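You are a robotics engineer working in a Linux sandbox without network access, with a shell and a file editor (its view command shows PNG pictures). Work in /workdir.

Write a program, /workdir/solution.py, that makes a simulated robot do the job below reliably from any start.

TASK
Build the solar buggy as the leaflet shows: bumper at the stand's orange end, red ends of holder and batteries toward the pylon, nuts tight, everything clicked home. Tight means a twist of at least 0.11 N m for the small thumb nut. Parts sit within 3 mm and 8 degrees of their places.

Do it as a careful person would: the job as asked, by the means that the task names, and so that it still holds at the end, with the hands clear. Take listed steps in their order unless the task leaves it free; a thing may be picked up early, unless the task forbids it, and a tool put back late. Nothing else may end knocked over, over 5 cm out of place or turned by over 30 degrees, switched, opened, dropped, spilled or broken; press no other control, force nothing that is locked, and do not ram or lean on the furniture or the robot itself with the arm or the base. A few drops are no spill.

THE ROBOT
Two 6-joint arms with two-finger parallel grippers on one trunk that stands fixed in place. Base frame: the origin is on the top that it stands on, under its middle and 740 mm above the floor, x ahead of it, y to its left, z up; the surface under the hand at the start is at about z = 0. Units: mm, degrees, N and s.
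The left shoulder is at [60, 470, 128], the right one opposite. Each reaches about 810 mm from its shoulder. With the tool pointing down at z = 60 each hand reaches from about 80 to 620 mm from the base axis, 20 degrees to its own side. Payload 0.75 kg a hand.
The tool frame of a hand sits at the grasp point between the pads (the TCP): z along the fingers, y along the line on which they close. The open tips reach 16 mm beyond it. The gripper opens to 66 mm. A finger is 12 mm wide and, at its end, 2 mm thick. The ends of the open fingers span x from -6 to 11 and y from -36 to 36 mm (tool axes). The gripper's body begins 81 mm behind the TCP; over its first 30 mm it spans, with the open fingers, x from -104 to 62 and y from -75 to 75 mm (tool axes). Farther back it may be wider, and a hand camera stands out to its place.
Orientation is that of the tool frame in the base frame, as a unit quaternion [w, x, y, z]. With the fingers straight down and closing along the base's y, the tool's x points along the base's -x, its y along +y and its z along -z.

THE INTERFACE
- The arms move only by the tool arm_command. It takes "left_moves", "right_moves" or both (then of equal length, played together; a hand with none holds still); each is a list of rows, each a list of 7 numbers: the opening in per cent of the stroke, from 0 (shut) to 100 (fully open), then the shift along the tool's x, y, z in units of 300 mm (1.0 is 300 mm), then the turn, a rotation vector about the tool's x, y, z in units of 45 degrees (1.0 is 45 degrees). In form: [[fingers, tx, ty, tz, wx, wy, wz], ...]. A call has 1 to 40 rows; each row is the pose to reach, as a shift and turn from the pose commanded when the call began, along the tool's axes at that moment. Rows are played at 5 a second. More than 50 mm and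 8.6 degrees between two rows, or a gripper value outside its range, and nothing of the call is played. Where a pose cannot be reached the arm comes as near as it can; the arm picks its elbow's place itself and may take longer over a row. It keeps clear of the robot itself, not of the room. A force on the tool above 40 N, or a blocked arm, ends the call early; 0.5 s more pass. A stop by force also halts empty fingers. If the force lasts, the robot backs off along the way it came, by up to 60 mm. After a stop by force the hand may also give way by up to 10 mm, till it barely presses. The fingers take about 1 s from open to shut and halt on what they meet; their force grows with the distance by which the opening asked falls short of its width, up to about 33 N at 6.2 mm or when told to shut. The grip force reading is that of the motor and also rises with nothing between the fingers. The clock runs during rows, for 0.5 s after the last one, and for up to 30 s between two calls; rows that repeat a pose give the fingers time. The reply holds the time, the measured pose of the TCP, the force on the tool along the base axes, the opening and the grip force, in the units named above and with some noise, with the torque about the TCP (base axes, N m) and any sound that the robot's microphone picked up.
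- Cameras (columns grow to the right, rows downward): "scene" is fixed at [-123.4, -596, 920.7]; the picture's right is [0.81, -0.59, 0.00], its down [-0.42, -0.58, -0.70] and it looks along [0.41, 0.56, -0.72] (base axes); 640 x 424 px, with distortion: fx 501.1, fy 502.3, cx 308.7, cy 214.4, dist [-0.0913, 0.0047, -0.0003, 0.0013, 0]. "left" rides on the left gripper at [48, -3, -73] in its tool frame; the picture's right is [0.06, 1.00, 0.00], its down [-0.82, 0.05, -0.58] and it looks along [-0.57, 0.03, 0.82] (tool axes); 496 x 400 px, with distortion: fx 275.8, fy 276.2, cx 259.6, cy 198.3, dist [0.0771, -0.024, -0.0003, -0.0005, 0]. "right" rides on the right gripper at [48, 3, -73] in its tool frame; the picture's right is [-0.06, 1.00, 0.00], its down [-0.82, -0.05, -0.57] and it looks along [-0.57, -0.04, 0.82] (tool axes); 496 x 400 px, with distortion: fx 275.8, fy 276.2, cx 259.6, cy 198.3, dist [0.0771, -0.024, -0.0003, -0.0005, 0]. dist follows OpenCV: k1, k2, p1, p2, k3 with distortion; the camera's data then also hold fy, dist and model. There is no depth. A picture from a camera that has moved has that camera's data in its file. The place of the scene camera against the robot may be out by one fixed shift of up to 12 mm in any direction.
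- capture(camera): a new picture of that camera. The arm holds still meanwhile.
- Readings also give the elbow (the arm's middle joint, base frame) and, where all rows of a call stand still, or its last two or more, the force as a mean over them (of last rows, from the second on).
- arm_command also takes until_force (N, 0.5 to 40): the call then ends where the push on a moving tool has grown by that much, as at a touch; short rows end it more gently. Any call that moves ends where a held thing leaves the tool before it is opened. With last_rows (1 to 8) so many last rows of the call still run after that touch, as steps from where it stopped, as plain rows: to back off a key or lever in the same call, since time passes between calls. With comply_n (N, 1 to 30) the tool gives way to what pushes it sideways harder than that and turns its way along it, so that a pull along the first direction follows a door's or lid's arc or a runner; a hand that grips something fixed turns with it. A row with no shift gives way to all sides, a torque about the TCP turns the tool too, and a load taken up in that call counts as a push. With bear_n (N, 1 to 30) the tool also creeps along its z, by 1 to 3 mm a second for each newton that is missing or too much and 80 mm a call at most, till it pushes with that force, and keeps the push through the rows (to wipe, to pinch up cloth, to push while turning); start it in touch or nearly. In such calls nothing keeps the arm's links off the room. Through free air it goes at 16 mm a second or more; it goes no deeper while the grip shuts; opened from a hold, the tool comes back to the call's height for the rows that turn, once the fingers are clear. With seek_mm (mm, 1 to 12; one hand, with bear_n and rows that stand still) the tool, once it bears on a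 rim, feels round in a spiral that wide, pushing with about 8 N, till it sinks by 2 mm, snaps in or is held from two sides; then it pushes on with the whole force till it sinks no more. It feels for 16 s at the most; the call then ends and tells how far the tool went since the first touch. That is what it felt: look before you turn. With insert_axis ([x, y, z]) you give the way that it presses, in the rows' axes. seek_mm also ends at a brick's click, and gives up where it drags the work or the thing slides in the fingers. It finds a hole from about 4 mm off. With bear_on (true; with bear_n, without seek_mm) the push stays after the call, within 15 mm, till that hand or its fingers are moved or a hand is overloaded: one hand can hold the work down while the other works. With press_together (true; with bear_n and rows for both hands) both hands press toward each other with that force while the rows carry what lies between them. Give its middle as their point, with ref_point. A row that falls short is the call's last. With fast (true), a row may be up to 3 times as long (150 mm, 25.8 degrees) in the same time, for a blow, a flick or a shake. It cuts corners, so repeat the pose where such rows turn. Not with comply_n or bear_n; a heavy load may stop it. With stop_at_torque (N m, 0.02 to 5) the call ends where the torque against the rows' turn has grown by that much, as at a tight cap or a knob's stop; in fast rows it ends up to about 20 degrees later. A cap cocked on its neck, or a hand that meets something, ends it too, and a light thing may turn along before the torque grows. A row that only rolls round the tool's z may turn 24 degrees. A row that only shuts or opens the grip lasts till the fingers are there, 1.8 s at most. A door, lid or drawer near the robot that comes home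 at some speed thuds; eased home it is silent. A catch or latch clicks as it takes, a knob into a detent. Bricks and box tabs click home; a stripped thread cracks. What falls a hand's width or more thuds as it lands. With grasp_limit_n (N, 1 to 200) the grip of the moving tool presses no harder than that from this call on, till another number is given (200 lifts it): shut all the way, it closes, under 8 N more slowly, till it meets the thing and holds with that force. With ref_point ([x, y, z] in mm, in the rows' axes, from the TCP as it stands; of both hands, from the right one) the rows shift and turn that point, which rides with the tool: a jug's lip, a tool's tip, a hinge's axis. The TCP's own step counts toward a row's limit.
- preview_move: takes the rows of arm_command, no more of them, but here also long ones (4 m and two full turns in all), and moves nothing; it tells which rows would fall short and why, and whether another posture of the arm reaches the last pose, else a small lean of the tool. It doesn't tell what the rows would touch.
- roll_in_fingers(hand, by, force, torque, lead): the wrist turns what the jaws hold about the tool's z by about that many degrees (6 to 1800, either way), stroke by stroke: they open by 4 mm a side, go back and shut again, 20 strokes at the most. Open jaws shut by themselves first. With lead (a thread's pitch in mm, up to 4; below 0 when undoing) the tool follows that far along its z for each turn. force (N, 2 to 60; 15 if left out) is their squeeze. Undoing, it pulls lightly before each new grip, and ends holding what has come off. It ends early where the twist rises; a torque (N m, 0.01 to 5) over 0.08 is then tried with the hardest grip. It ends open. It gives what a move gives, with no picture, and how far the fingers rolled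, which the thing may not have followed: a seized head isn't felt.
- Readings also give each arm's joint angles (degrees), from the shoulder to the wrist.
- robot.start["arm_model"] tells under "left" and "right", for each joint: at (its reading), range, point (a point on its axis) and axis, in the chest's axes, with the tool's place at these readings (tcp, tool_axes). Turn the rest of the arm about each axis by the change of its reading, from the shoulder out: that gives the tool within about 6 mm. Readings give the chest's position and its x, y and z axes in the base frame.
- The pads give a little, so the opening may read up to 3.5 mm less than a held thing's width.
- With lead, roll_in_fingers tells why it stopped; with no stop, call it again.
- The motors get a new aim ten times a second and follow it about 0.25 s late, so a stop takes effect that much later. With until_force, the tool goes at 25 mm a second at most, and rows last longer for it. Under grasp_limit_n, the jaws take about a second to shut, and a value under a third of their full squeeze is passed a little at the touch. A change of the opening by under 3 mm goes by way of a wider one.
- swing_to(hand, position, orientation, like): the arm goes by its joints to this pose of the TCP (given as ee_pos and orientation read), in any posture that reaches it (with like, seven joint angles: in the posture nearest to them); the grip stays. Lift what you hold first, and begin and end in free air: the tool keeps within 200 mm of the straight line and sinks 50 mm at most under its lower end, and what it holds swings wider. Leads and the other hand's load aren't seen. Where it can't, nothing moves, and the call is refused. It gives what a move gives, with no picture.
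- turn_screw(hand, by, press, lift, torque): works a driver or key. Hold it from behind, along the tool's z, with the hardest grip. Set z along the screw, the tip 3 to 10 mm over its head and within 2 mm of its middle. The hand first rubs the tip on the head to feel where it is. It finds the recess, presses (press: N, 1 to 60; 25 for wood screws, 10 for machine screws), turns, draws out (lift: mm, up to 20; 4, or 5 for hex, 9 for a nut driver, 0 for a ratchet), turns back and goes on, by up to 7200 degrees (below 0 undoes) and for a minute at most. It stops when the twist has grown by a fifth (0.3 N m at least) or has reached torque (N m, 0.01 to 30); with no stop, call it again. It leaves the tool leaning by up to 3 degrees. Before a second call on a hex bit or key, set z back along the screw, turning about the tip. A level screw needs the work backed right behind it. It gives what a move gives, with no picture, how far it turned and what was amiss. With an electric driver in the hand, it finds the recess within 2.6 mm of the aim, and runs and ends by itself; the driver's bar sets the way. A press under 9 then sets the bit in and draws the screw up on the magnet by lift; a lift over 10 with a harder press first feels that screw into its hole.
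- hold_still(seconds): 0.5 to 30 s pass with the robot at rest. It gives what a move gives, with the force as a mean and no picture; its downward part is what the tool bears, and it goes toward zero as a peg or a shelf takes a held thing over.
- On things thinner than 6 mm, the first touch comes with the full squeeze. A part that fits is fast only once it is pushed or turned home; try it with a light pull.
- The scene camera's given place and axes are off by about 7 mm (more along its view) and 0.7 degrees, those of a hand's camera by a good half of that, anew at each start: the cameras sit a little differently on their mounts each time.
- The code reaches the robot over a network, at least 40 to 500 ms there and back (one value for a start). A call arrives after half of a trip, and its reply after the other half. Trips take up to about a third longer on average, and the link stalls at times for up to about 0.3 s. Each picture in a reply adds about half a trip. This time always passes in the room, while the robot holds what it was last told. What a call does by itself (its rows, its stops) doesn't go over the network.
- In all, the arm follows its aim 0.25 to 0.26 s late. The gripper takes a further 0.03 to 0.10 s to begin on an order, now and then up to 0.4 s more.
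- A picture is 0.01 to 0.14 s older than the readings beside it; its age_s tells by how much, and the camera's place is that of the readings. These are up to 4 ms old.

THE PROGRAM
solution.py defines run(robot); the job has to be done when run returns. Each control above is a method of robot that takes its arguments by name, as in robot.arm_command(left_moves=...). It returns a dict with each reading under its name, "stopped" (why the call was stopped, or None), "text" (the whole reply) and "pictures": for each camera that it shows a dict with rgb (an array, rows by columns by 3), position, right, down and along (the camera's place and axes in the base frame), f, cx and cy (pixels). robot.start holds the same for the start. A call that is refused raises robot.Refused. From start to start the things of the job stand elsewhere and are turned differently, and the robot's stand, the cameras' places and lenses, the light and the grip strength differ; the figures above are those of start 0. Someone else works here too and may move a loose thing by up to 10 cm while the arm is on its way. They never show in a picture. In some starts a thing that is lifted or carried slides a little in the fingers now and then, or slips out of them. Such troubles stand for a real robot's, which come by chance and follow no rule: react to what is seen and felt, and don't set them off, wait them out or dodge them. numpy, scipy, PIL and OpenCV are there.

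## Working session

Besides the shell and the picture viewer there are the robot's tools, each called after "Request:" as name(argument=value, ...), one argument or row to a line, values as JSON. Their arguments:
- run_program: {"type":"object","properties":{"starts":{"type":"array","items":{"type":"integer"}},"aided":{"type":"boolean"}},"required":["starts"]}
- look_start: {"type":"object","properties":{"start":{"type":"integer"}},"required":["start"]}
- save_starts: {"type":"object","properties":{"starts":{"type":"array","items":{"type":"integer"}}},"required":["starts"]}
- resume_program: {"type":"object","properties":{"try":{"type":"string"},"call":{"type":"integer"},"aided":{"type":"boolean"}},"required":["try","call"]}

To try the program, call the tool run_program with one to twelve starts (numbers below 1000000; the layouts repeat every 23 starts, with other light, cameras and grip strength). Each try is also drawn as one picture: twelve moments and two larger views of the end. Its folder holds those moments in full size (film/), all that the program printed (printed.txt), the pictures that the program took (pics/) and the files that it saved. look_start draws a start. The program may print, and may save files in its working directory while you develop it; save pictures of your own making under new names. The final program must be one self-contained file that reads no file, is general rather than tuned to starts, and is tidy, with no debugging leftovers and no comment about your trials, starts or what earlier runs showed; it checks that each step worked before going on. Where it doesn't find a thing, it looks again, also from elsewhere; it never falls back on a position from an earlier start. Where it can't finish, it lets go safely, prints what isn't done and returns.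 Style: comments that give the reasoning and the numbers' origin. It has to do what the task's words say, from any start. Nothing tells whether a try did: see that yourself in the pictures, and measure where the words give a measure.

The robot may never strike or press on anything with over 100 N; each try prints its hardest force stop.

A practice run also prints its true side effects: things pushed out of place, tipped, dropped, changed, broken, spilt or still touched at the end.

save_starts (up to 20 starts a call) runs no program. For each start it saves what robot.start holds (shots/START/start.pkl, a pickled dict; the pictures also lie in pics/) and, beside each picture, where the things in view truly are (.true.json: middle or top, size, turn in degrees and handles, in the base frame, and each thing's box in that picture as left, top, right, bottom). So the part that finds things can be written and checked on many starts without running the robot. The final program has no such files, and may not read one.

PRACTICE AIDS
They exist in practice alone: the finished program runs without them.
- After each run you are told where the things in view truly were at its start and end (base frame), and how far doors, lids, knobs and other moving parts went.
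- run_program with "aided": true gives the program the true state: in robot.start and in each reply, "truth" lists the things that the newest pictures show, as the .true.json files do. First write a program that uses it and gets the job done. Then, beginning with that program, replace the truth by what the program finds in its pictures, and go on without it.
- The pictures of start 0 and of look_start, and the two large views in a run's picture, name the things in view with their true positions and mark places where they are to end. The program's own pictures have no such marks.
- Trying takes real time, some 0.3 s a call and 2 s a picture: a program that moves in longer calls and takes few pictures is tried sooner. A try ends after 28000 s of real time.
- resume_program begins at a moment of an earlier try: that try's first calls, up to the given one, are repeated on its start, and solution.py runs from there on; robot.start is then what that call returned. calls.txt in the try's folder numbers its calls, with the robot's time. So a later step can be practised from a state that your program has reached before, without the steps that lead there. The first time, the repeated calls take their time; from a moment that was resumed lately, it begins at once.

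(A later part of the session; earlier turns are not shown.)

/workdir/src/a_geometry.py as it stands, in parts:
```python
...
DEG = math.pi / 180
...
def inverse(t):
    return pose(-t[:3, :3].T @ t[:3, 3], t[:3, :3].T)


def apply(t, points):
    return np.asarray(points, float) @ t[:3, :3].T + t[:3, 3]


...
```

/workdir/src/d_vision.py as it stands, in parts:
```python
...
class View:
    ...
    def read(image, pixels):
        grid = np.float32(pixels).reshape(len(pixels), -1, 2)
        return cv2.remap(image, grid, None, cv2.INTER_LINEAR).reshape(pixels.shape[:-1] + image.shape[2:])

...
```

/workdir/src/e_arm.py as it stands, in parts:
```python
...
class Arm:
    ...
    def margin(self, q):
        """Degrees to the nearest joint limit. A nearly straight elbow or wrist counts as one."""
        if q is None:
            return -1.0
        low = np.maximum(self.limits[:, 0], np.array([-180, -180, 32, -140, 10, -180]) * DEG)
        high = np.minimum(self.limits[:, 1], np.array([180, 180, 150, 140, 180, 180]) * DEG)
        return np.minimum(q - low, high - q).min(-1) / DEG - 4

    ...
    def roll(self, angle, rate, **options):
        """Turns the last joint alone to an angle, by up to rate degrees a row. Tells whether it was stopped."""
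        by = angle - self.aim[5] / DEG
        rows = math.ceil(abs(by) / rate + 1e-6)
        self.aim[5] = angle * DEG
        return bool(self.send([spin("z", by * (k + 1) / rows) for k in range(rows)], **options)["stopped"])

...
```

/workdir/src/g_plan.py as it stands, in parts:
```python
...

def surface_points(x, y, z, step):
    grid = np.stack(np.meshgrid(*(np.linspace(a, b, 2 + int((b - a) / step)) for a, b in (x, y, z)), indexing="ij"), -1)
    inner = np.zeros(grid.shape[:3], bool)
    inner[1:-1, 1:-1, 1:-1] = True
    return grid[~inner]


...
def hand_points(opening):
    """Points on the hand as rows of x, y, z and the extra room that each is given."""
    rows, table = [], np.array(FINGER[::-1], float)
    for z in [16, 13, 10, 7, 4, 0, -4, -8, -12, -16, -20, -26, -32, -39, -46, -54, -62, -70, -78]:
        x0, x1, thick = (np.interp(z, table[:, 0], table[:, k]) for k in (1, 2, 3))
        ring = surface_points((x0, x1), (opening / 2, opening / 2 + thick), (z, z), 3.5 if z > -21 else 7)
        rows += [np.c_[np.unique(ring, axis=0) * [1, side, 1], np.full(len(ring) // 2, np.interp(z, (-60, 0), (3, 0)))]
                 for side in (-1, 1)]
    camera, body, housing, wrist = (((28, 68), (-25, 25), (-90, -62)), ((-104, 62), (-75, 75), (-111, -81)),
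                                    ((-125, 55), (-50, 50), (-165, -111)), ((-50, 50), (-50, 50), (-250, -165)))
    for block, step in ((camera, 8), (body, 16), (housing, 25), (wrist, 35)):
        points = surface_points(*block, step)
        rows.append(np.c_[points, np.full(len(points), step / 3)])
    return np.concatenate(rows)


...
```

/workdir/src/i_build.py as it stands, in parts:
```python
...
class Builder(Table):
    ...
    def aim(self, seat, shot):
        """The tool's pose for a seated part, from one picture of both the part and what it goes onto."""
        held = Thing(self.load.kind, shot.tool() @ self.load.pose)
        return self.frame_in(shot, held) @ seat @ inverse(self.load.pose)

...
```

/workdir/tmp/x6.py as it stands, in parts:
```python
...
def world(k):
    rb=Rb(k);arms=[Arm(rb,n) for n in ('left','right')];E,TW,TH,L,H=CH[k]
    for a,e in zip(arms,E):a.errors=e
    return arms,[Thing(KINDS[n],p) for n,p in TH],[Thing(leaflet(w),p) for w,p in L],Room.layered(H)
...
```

View /workdir/tmp/m.png

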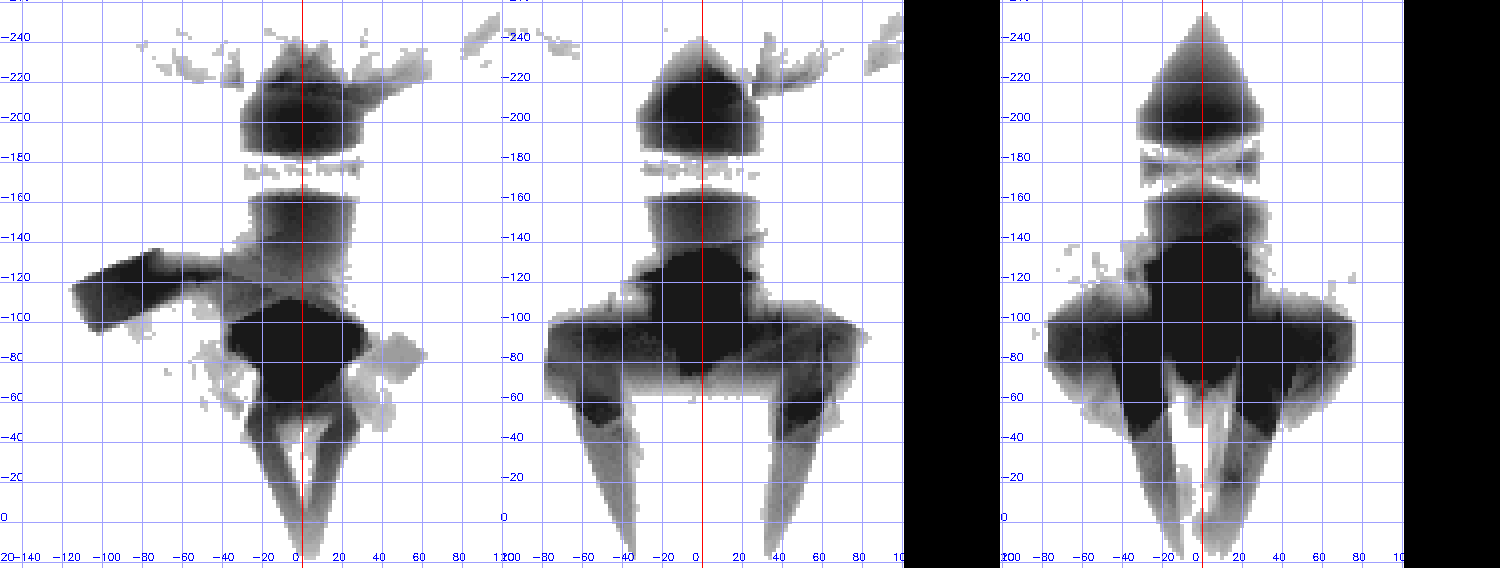

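```bash
cd /workdir; python3 - <<'EOF'
p='src/g_plan.py';s=open(p).read()
old=s[s.index("    camera, body, housing, wrist = "):s.index("    return np.concatenate(rows)")]
new='''    for block in HAND_BLOCKS:
        points = surface_points(*block, 14)
        rows.append(np.c_[points, np.full(len(points), 5)])
'''
s=s.replace(old,new).replace('''def surface_points(''','''# Rail, camera, the bracket opposite it (two boxes) and wrist, as ranges of the tool's x, y and z.
HAND_BLOCKS = (((-37, 37), (-76, 76), (-106, -80)), ((37, 63), (-14, 14), (-96, -68)), ((-116, -85), (-27, 27), (-125, -95)),
               ((-85, -30), (-27, 27), (-137, -106)), ((-30, 30), (-30, 30), (-240, -106)))


def surface_points(''',1)
open(p,'w').write(s)
p='src/e_arm.py';s=open(p).read()
s=s.replace("np.array([-180, -180, 32, -140, 10, -180])","np.array([-180, -180, 14, -140, 10, -180])")
s=s.replace('''        by = angle - self.aim[5] / DEG
        rows''','''        by = (angle - self.aim[5] / DEG) * self._senses[5]
        rows''')
open(p,'w').write(s)
EOF
cd tmp; export OMP_NUM_THREADS=1 OPENBLAS_NUM_THREADS=1; python3 - <<'EOF'
from x6 import *
a=world(0)[0][0];print(apply(inverse(a.home),a.points[4]),np.linalg.norm(a.points[2]-a.points[1]),np.linalg.norm(a.points[4]-a.points[2]),len(hand_points(30)))
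EOF
time python3 x6.py 1 2 4 5 7 10 11 12 13 14 15 17
```

```text
[  -0.     -0.   -199.72] 305.8638095623606 300.01458297889457 2094
1 16 [337.  -9.]  cha:l6 axl:r2 axl:l3 kee:r1 kee:l18>l1 bum:l25>r15 swi:r11 hol:l2 bat:r9 bat:l12 spa:r1 spa:r3 pan:r3 nut:r1 nut:r11>l1 pyl:r3 mot:r10 cli:r6 pro:r12>l3
2 24 [289. -10.]  cha:l3 axl:l10 axl:l5 kee:r2 kee:l3 bum:l26>r15 swi:r5 hol:l2 bat:l8 bat:l8 spa:r2 spa:r2 pan:r1 nut:r1 nut:r2 pyl:r3 mot:r8 cli:r5 pro:r13>l3
4 18 [344. -59.]  cha:r6 axl:r2 axl:l4 kee:l11>r1 kee:l1 bum:l25>r15 swi:r2 hol:NO(675,192) bat:l9 bat:l21>r8 spa:r1 spa:r2 pan:r1 nut:r1 nut:r1 pyl:r2 mot:r7 cli:r5 pro:r12>l3
5 18 [337.  38.]  cha:l4 axl:r2 axl:l3 kee:l3 kee:l1 bum:l25>r15 swi:r2 hol:l2 bat:l8 bat:l8 spa:r2 spa:r7 pan:r3 nut:r1 nut:r11>l1 pyl:r7 mot:r14 cli:r16 pro:r13>l3
7 17 [335.  43.]  cha:l3 axl:r3 axl:l4 kee:l6 kee:NO(647,344) bum:l25>r14 swi:r2 hol:l2 bat:l8 bat:l8 spa:r1 spa:r7 pan:r3 nut:r1 nut:r11>l1 pyl:r14 mot:r20 cli:r15 pro:r13>l3
10 17 [287.  44.]  cha:l3 axl:r2 axl:l3 kee:l2 kee:l2 bum:l26>r15 swi:r2 hol:l2 bat:l8 bat:l10 spa:r1 spa:r3 pan:r2 nut:r1 nut:r11>l1 pyl:r7 mot:r12 cli:r8 pro:NO(159,-330)
11 17 [340. -12.]  cha:r7 axl:r2 axl:l5 kee:r2 kee:l1 bum:NO(312,206) swi:r2 hol:l2 bat:l8 bat:l11 spa:r1 spa:l1 pan:r1 nut:r1 nut:r11>l1 pyl:r4 mot:r9 cli:r9 pro:r12>l3
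12 15 [337.  -9.]  cha:r6 axl:r2 axl:l4 kee:l11>r1 kee:l1 bum:l26>r15 swi:r2 hol:l2 bat:l10 bat:l12 spa:r1 spa:r3 pan:r1 nut:r1 nut:r11>l1 pyl:r3 mot:r9 cli:r6 pro:r12>l3
13 21 [285. -62.]  cha:r3 axl:r3 axl:l4 kee:r1 kee:l1 bum:l27>r15 swi:r2 hol:l2 bat:l8 bat:l21>r8 spa:r2 spa:l1 pan:r1 nut:r1 nut:r13>r1 pyl:r1 mot:r6 cli:r4 pro:NO(215,-411)
14 22 [285.  39.]  cha:l3 axl:r2 axl:l3 kee:l2 kee:l1 bum:l26>r15 swi:r3 hol:l14>l2 bat:l11 bat:NO(433,374) spa:r1 spa:l2 pan:r2 nut:r1 nut:l3 pyl:r7 mot:l12 cli:l7 pro:r13>l3
15 20 [336. -58.]  cha:r4 axl:r2 axl:l5 kee:r1 kee:l1 bum:l25>r15 swi:r2 hol:l5 bat:l9 bat:r26>r8 spa:r1 spa:r1 pan:r2 nut:r1 nut:r13>r1 pyl:r2 mot:r6 cli:r5 pro:r12>l2
17 16 [333. -63.]  cha:r4 axl:r2 axl:l4 kee:l12>r1 kee:l19>l1 bum:NO(279,303) swi:r2 hol:l5 bat:l9 bat:l19>r8 spa:r1 spa:r1 pan:r1 nut:r1 nut:r1 pyl:r1 mot:r6 cli:r16>l4 pro:r12>l2
real	1m52.207s
user	3m40.306s
sys	0m0.195s
```

```bash
cd /workdir; ls; wc -l src/*.py exp/*.py; cat src/a_geometry.py src/b_solids.py
```

```text
build.py
exp
pics
runs
shots
solution.py
src
start0
tmp
    86 src/a_geometry.py
   143 src/b_solids.py
   159 src/c_parts.py
   309 src/d_vision.py
   242 src/e_arm.py
   354 src/f_world.py
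   305 src/g_plan.py
   159 src/h_table.py
   325 src/i_build.py
    51 exp/dev.py
    22 exp/handshape.py
    25 exp/hyst.py
    32 exp/hyst2.py
    20 exp/nut.py
    28 exp/orbit.py
    22 exp/prop.py
     8 exp/steps.py
    26 exp/stiff.py
    29 exp/survey.py
  2345 total
import functools
import itertools
import math

import cv2
import numpy as np
from scipy.spatial import ConvexHull
from scipy.spatial.transform import Rotation

# ------------------------------------------------------------------ geometry
# A pose is a 4 x 4 matrix in mm. A twist is (shift in mm, rotation vector in
# radians), both along the axes of the pose that it changes.

DEG = math.pi / 180


def unit(v):
    v = np.asarray(v, float)
    return v / np.maximum(np.linalg.norm(v, axis=-1, keepdims=True), 1e-12)


def turn(rotvec):
    return cv2.Rodrigues(np.asarray(rotvec, float))[0]


def rotvec(matrix):
    return Rotation.from_matrix(matrix[:3, :3]).as_rotvec()


def pose(position=(0, 0, 0), axes=None):
    out = np.eye(4)
    out[:3, 3] = position
    if axes is not None:
        out[:3, :3] = axes
    return out


def shift(x=0.0, y=0.0, z=0.0):
    return pose((x, y, z))


def spin(axis, degrees):
    return pose(axes=turn(np.eye(3)["xyz".index(axis)] * degrees * DEG))


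def inverse(t):
    return pose(-t[:3, :3].T @ t[:3, 3], t[:3, :3].T)


def apply(t, points):
    return np.asarray(points, float) @ t[:3, :3].T + t[:3, 3]


def twisted(t, twist):
    return t @ pose(twist[:3], turn(twist[3:]))


def twist_between(a, b):
    d = inverse(a) @ b
    return np.r_[d[:3, 3], rotvec(d)]


def carry_twist(t):
    """Maps a twist of a frame to the twist of a second one fixed in it at t."""
    r, (x, y, z) = t[:3, :3].T, t[:3, 3]
    out = np.zeros((6, 6))
    out[:3, :3] = out[3:, 3:] = r
    out[:3, 3:] = -r @ np.array([[0, -z, y], [z, 0, -x], [-y, x, 0]])
    return out


def spread(mm, degrees):
    """Covariance of a twist from its standard deviations."""
    return np.diag(np.r_[np.ones(3) * mm, np.ones(3) * degrees * DEG] ** 2)


def heading(t):
    return math.degrees(math.atan2(t[1, 0], t[0, 0]))


def on_table(x, y, yaw, z=0.0):
    return shift(x, y, z) @ spin("z", yaw)


def angle_between(a, b):
    return math.degrees(math.acos(np.clip(unit(a) @ unit(b), -1, 1)))


# -------------------------------------------------------------------- solids
# Every thing is a union of boxes and cylinders. A piece is (round?, pose of
# its middle, half sizes, paint); a cylinder's axis is its own z.

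# Paints as (red, green, blue), white balanced, with the table at 170.
PAINTS = {
    "table": (170, 170, 170), "teal": (52, 125, 125), "orange": (205, 115, 55),
    "blue": (70, 110, 190), "yellow": (205, 170, 45), "pink": (195, 115, 145),
    "purple": (105, 60, 145), "green": (60, 145, 80), "red": (190, 60, 60),
    "black": (62, 62, 66), "hole": (25, 25, 25), "white": (195, 195, 195),
    "steel": (150, 150, 152), "slate": (105, 115, 130), "wood": (200, 175, 130),
    "cell": (75, 90, 120), "grey": (125, 125, 130), "brass": (150, 125, 75), "pale": (180, 180, 180),
}
PAINT_INDEX = {name: k for k, name in enumerate(PAINTS)}
# Brightness and two colour differences: linear, so that blur leaves edges in place.
TO_FEATURES = np.array([[1 / 3, 1 / 3, 1 / 3], [0.7, -0.7, 0], [0.4, 0.4, -0.8]], np.float32)
PAINT_FEATURES = np.array(list(PAINTS.values()), np.float32) @ TO_FEATURES.T


def box(x, y, z, paint, frame=np.eye(4)):
    """Each of x, y, z is a range, or a number for a range symmetric about 0."""
    ends = np.array([(-v, v) if np.isscalar(v) else sorted(v) for v in (x, y, z)], float)
    return [(False, frame @ pose(ends.mean(1)), (ends[:, 1] - ends[:, 0]) / 2, paint)]


def rod(axis, through, span, radius, paint):
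    """A cylinder along x, y or z; through gives its place on the other two axes."""
    low, high = (-span, span) if np.isscalar(span) else sorted(span)
    middle = np.insert(np.array(through, float), "xyz".index(axis), (low + high) / 2)
    lay = {"x": spin("y", 90), "y": spin("x", -90), "z": np.eye(4)}[axis]
    return [(True, pose(middle) @ lay, np.array([radius, radius, (high - low) / 2]), paint)]


def bore(x, y, z, radius):
    """A hole shows as a dark disc on the face that it opens in."""
    return rod("z", (x, y), (z - 0.02, z + 0.02), radius, "hole")


def moved(pieces, t):
    return [(is_round, t @ frame, half, paint) for is_round, frame, half, paint in pieces]


def mirrored(pieces, axes):
    """The pieces together with their mirror images across the named axes."""
    for axis in axes:
        flip = np.diag([-1.0 if name == axis else 1.0 for name in "xyzw"])
        pieces = pieces + [(r, flip @ frame @ np.diag([-1.0, 1, 1, 1]), half, paint)
                           for r, frame, half, paint in pieces]
    return pieces


class Solid:
    def __init__(self, pieces):
        self.round = np.array([p[0] for p in pieces])
        self.frames = np.array([p[1] for p in pieces])
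        self.halves = np.array([p[2] for p in pieces])
        self.paints = np.array([PAINT_INDEX[p[3]] for p in pieces])
        signs = np.array(list(itertools.product((-1, 1), repeat=3)))
        self.corners = np.concatenate([apply(f, signs * h) for f, h in zip(self.frames, self.halves)])
        self.low, self.high = self.corners.min(0), self.corners.max(0)
        self.middle = (self.low + self.high) / 2
        self.radius = np.linalg.norm(self.high - self.low) / 2
        self._fixed_edges = {}

    @staticmethod
    def _line(a, b, step):
        count = max(1, round(np.linalg.norm(b - a) / (3 * step)))
        along = (np.arange(3 * count) + 0.5) / (3 * count)
        return a + along[:, None] * (b - a), np.tile(unit(b - a), (3 * count, 1))

    def edges(self, eye, step):
        """Points about a step apart on all edges, in runs of three, and their tangents."""
        if step not in self._fixed_edges:
            found = []
            for is_round, frame, half in zip(self.round, self.frames, self.halves):
                if is_round:
                    count = 3 * max(6, round(2 * math.pi * half[0] / (3 * step)))
                    a = np.arange(count) * 2 * math.pi / count
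                    tangent = np.c_[-np.sin(a), np.cos(a), 0 * a] @ frame[:3, :3].T
                    for z in (-half[2], half[2])[bool(half[2] < 0.1):]:
                        rim = np.c_[half[0] * np.cos(a), half[0] * np.sin(a), 0 * a + z]
                        found.append((apply(frame, rim), tangent))
                    continue
                for k, u, v in itertools.product(range(3), (-1, 1), (-1, 1)):
                    thin = half[(k + 1) % 3] < 0.1 and u < 0 or half[(k + 2) % 3] < 0.1 and v < 0
                    if half[k] > 0.7 * step and not thin:
                        ends = [np.roll([s, u, v], k) * half for s in (-1, 1)]
                        found.append(self._line(*apply(frame, ends), step))
            self._fixed_edges[step] = [tuple(np.concatenate(v) for v in zip(*found))] if found else []
        found = list(self._fixed_edges[step])
        for frame, half in zip(self.frames[self.round], self.halves[self.round]):
            x, y, _ = apply(inverse(frame), eye)
            if half[2] > 0.7 * step and math.hypot(x, y) > half[0]:
                for side in (-1, 1):
                    a = math.atan2(y, x) + side * math.acos(half[0] / math.hypot(x, y))
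                    ends = [(half[0] * math.cos(a), half[0] * math.sin(a), s * half[2]) for s in (-1, 1)]
                    found.append(self._line(*apply(frame, ends), step))
        return [np.concatenate(v) for v in zip(*found)]

    def cast(self, eye, rays):
        """First hit of unit rays from the eye: distance (inf for none), paint and normal."""
        depth = np.full(len(rays), np.inf)
        paint, normal = np.zeros(len(rays), int), np.zeros((len(rays), 3))
        to_middle = self.frames[:, :3, 3] - eye
        reach = (to_middle ** 2).sum(1) - (self.halves ** 2).sum(1)
        along = rays @ to_middle.T
        ray, piece = np.nonzero(along * np.abs(along) >= reach - 1e6 * (reach < 0))
        if not len(ray):
            return depth, paint, normal
        axes, half, is_round = self.frames[piece, :3, :3], self.halves[piece], self.round[piece]
        o = -np.einsum("mij,mi->mj", self.frames[:, :3, :3], to_middle)[piece]
        d = np.einsum("nij,ni->nj", axes, rays[ray])
        d[np.abs(d) < 1e-9] = 1e-9
        near, far = (-o - half * np.sign(d)) / d, (-o + half * np.sign(d)) / d
        a, b = (d[:, :2] ** 2).sum(1), (o[:, :2] * d[:, :2]).sum(1)
        square = b * b - a * ((o[:, :2] ** 2).sum(1) - half[:, 0] ** 2)
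        root = np.sqrt(np.maximum(square, 0))
        near[is_round, :2] = ((-b - root) / a)[is_round, None]
        far[is_round, :2] = ((-b + root) / a)[is_round, None]
        enter = near.max(1)
        hits = np.flatnonzero((enter < far.min(1)) & (enter > 0))
        hits = hits[np.argsort(-enter[hits])]
        first = np.full(len(rays), -1)
        first[ray[hits]] = hits
        seen = first >= 0
        k = first[seen]
        face = near[k].argmax(1)
        local = -np.eye(3)[face] * np.sign(d[k])
        wall = is_round[k] & (face < 2)
        local[wall] = unit((o[k] + d[k] * enter[k, None])[wall] * [1, 1, 0])
        depth[seen], paint[seen] = enter[k], self.paints[piece[k]]
        normal[seen] = np.einsum("nij,nj->ni", axes[k], local)
        return depth, paint, normal

    def distance(self, points):
        """How far each point lies outside (negative: inside)."""
        local = np.einsum("mij,nmi->nmj", self.frames[:, :3, :3], points[:, None] - self.frames[:, :3, 3])
        over = np.abs(local) - self.halves
        over[:, self.round, 0] = np.hypot(*local[:, self.round, :2].transpose(2, 0, 1)) - self.halves[self.round, 0]
        over[:, self.round, 1] = -1e3
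        return (np.linalg.norm(np.maximum(over, 0), axis=2) + np.minimum(over.max(2), 0)).min(1)
```

```bash
cd /workdir; cat src/c_parts.py
```

```text
# --------------------------------------------------------------------- parts
# Sizes in mm, measured from close pictures of the kit. Each part's origin is the
# middle of its underside, with x toward the bumper once it is built in.

# A finger is a wedge: rows of (z, x from, x to, thickness) in the tool frame.
FINGER = [(16, -1.4, 8.6, 2), (-20, -14.4, 16, 17.5), (-48, -25.3, 30.7, 23), (-66, -30.3, 34.7, 24)]


class Rest:
    """A way to lie on the table: the pose, the paint that shows best, and the least turn that looks the same."""

    def __init__(self, t, key, symmetry):
        self.pose, self.key, self.symmetry = t, key, symmetry


class Kind:
    """colours: the paints that tell it apart, the plainest first. symmetry: the least turn about its z
    that leaves it the same (0: any). rolls: the axis of a part that may lie rolled by any angle."""

    def __init__(self, name, pieces, colours, symmetry, count=1, raised=0.0, rolls=None):
        self.name, self.solid, self.colours, self.count = name, Solid(pieces), colours.split(), count
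        self.pieces, self.symmetry = pieces, symmetry
        self.rests = [Rest(shift(z=raised), colours.split()[0], symmetry)]
        self.twins = [spin("z", angle) for angle in range(0, 360, symmetry or 360)]
        self.axis = "z" if symmetry == 0 else rolls

    def may_fall(self, *downs, key=None):
        """Adds the rests that a dropped part can come to: the hull's stable faces toward these directions."""
        faces = ConvexHull(self.solid.corners)
        for down in downs:
            corners = faces.points[faces.simplices]
            areas = np.linalg.norm(np.cross(corners[:, 1] - corners[:, 0], corners[:, 2] - corners[:, 0]), axis=1)
            face = faces.equations[np.argmax(areas * (faces.equations[:, :3] @ down > 0.95))]
            axis = np.cross(face[:3], (0, 0, -1))
            tipped = pose(axes=turn((unit(axis) if axis.any() else np.eye(3)[0]) * angle_between(face[:3], (0, 0, -1)) * DEG))
            x, y, _ = apply(tipped, self.solid.middle)
            self.rests.append(Rest(shift(-x, -y, -face[3]) @ tipped, key or self.colours[0], self.symmetry if down[2] else 360))

    def rolled(self, degrees):
        """A turn about the axis of a round part."""
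        through = self.solid.middle * [0, 0, 1]
        return pose(through) @ spin(self.axis, degrees) @ pose(-through)

    def nearest_twin(self, t, reference):
        """Of the poses that look like t, the one nearest the reference."""
        options = [t @ twin for twin in self.twins]
        if self.axis:
            i, j = np.roll([1, 2, 0], -"xyz".index(self.axis))[:2]
            offs = [option[:3, :3].T @ reference[:3, :3] for option in options]
            options = [option @ self.rolled(math.atan2(r[j, i] - r[i, j], r[i, i] + r[j, j]) / DEG)
                       for option, r in zip(options, offs)]
        return max(options, key=lambda option: (option[:3, :3] * reference[:3, :3]).sum())


def pocket(x, half_x, half_y, top):
    """Its rim is bevelled inside, which leads a part in from about 1.5 mm off."""
    walls = [piece for thick, z in ((2.1, top - 1.4), (0.9, top))
             for piece in mirrored(box((half_x - thick, half_x), half_y, (DECK, z), "teal"), "x")
             + mirrored(box(half_x - thick, (half_y - thick, half_y), (DECK, z), "teal"), "y")]
    return moved(walls, shift(x))


DECK, BLOCK_TOP, POST_TOP, STAND_TOP = 3.9, 17.9, 55.0, 20.0
FRONT_AXLE, REAR_AXLE, BUMPER_PEGS, SWITCH_POCKET, PYLON_POCKET, BAY, POST = 85.5, -96.5, 107.4, 60.2, -68.6, -2.6, 42.0

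AXLE_BLOCKS = (mirrored(box((3.2, 11.9), (20, 28), (DECK, BLOCK_TOP), "teal") + box((0, 3.2), (20, 28), (DECK, 9), "teal"), "xy")
               + rod("z", (8, 24), (BLOCK_TOP, 23.4), 1.8, "teal") + rod("z", (-8, -24), (BLOCK_TOP, 23.4), 1.8, "teal"))
CHASSIS = Kind("chassis", (
    box(116, 29, (0, DECK), "teal") + box((100.1, 114.4), 28.1, (DECK, DECK + 0.04), "orange")
    + mirrored(rod("z", (BUMPER_PEGS, 16), (DECK, 13.2), 2.3, "teal") + box((BAY - 33.7, BAY + 33.7), (26.3, 29), (DECK, 11.7), "teal")
               + box((-56, 51.8), (8.8, 11.3), (DECK, DECK + 0.04), "orange"), "y")
    + moved(AXLE_BLOCKS, shift(FRONT_AXLE)) + moved(AXLE_BLOCKS, shift(REAR_AXLE))
    + pocket(SWITCH_POCKET, 8.5, 13.7, 9.3) + pocket(PYLON_POCKET, 12.6, 14.8, 11.7)
    + moved(mirrored(rod("z", (20, 0), (DECK, 11.3), 2.3, "teal") + rod("z", (POST, 0), (DECK, 42), 2.5, "teal")
                     + rod("z", (POST, 0), (42, POST_TOP), 2.5, "steel"), "x"), shift(BAY))), "teal orange", 360)


def stand_end(sign, paint):
    return (box((sign * 117.4, sign * 119.5), 32.5, (STAND_TOP, 25.8), paint)
            + mirrored(box((sign * 60, sign * 117.4), (30.5, 32.5), (STAND_TOP, 25.8), paint), "y")
            + box((sign * 119.5, sign * 132.4), 7.8, (0, 2), "steel"))


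STAND = Kind("stand", box((-119.5, 90.4), 32.5, (0, STAND_TOP), "wood") + box((90.4, 119.5), 32.5, (0, STAND_TOP), "orange")
             + stand_end(1, "orange") + stand_end(-1, "grey"), "wood orange", 360)
WHEEL = 21.6
AXLE = Kind("axle", moved(rod("y", (0, 0), 17.9, 6, "yellow") + rod("y", (0, 0), 35.9, 1.5, "steel") + mirrored(
    rod("y", (0, 0), (35.9, 45.4), WHEEL, "black") + rod("y", (0, 0), (35.85, 45.45), 15, "yellow"), "y"),
    shift(z=WHEEL)), "yellow black", 180, count=2, rolls="y")
KEEPER = Kind("keeper", box(12, 28, (0, 10), "blue") + bore(8, 24, 10, 2.1) + bore(-8, -24, 10, 2.1), "blue", 180, count=2)
BUMPER = Kind("bumper", box(7, 28, (0, 14), "orange") + mirrored(bore(0, 16, 14, 2.6), "y"), "orange", 180)
SWITCH = Kind("switch", box(5.9, 10.9, (0, 14.9), "black") + box(4, 7, (14.9, 17.7), "red"), "red black", 180)
HOLDER = Kind("holder", (
    box(29.4, 25, (0, 2.2), "black") + mirrored(box((13.2, 29.4), 7.5, (2.2, 9.1), "black") + bore(20, 0, 9.1, 2.9), "x")
    + mirrored(box((13.1, 29.4), (23, 25), (2.2, 9.1), "black") + box((26, 29.4), (7.5, 23), (2.2, 9.1), "black"), "xy")
    + mirrored(box((26, 29.4), (7.5, 22.6), (9.1, 17.7), "black") + box((-29.4, -26), (7.5, 22.6), (9.1, 17.7), "red")
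               + box((-22.2, -13.8), (13.9, 16.3), (2.2, 2.24), "white") + box((-19.2, -16.8), (10.9, 19.3), (2.2, 2.24), "white"), "y")),
    "black red", 360)
BATTERY = Kind("battery", rod("x", (0, 7), (-15, 24.8), 7, "green") + rod("x", (0, 7), (-23.4, -15), 7, "red"),
               "green red", 360, count=2, rolls="x")
SPACER = Kind("spacer", rod("z", (0, 0), (0, 36), 7, "pink") + bore(0, 0, 36, 2.9), "pink", 0, count=2)
PANEL = Kind("panel", (
    box(52, 27.9, (0, 3.5), "black") + mirrored(bore(POST, 0, 3.5, 3), "x") + box(33.6, 25.2, (3.5, 3.65), "cell")
    + mirrored(box((7.7, 9.3), (1, 24), (3.65, 3.7), "white") + box((24.8, 26.4), (1, 24), (3.65, 3.7), "white"), "xy")),
    "cell", 180, raised=12.0)
NUT = Kind("nut", rod("z", (0, 0), (0, 3.2), 4.5, "orange") + rod("z", (0, 0), (3.2, 13.1), 10.3, "orange") + bore(0, 0, 13.1, 2.8),
           "orange", 0, count=2)
PYLON = Kind("pylon", (
    box(9.9, 11.9, (0, 9.6), "pale") + box(6.6, 7.7, (9.6, 57.7), "pale") + box(15.8, 14, (57.7, 60.3), "white")
    + mirrored(box((6.5, 15.8), (10.7, 14), (60.3, 65.5), "white") + box((13.1, 15.8), (5.7, 10.7), (60.3, 67), "white"), "xy")),
    "white", 180)


def motor_body(span, paint):
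    return box(span, 6.6, (0, 15), paint) + mirrored(rod("x", (2.4, 7.5), span, 7.5, paint), "y")


MOTOR = Kind("motor", (
    motor_body((-12.4, 7.6), "slate") + motor_body((7.6, 12.4), "black") + box((12.4, 14.8), 4.3, (2.7, 12.3), "black")
    + rod("x", (0, 7.5), (-14.3, -12.4), 3, "slate") + rod("x", (0, 7.5), (-17, -14.3), 3, "brass")
    + rod("x", (0, 7.5), (-23.9, -17), 0.95, "white") + mirrored(box((-5, 1.7), (1.7, 4.1), (15, 15.04), "hole"), "y")), "slate black", 360)
CLIP = Kind("clip", box(5.9, 13.5, (15.5, 18.4), "yellow") + mirrored(box(5.9, (10.5, 13.5), (0, 15.5), "yellow"), "y"), "yellow", 180)


def petal(rim, middle):
    """A twisted blade: narrow strips along its rim, and a disc that fills it."""
    pieces = moved(rod("z", (0, 0), 0.5, 11, "purple"), pose(middle, turn([0.22, 0.1, 0])))
    for a, b in zip(np.array(rim), np.array(rim[1:])):
        along, normal = unit(b - a), unit(np.cross(b - a, middle - a))
        pieces += box((0, np.linalg.norm(b - a)), (0, 6.5), 0.5, "purple", pose(a, np.c_[along, np.cross(normal, along), normal]))
    return pieces


PETAL = petal([(9.7, 2, 5.5), (32.8, 5.3, 1.2), (34.1, 9.8, 2), (31.7, 20, 4.7), (27, 28.5, 6.7), (20.3, 34.3, 7.9),
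               (13.6, 35.9, 8.2), (8.4, 32.6, 8.3), (4.7, 25.4, 8.4), (1.6, 10.4, 7.8)], np.array([17.5, 18, 6.2]))
PROPELLER = Kind("propeller", rod("z", (0, 0), (0, 9), 10.5, "purple") + rod("z", (0, 0), (9, 12), 6.5, "purple")
                 + [piece for k in range(4) for piece in moved(PETAL, spin("z", 90 * k))], "purple", 90)

ON_END, ON_SIDE, UPSIDE_DOWN = (1, 0, 0), (0, 1, 0), (0, 0, 1)
KEEPER.may_fall(UPSIDE_DOWN, ON_END)
BUMPER.may_fall(ON_END)
SWITCH.may_fall(ON_END, ON_SIDE, key="black")
HOLDER.may_fall(UPSIDE_DOWN)
SPACER.may_fall(ON_END)
PANEL.may_fall((0, 0, -1))
NUT.may_fall(UPSIDE_DOWN, ON_END)
PYLON.may_fall(ON_END, ON_SIDE)
CLIP.may_fall(ON_END, ON_SIDE, UPSIDE_DOWN)

# Large and plain ones first: what they cover can't be mistaken for a later one.
PARTS = [CHASSIS, AXLE, PANEL, PROPELLER, KEEPER, HOLDER, BATTERY, BUMPER, SPACER, NUT, CLIP, SWITCH, PYLON, MOTOR]
LEAFLET_LEAN = 63.0


def leaflet(width):
    """The sheet and the space under it, from the middle of its front edge."""
    return Kind("leaflet", box((0, 330), width / 2, (-130, 0), "white", spin("y", -LEAFLET_LEAN)), "paper", 360)
```

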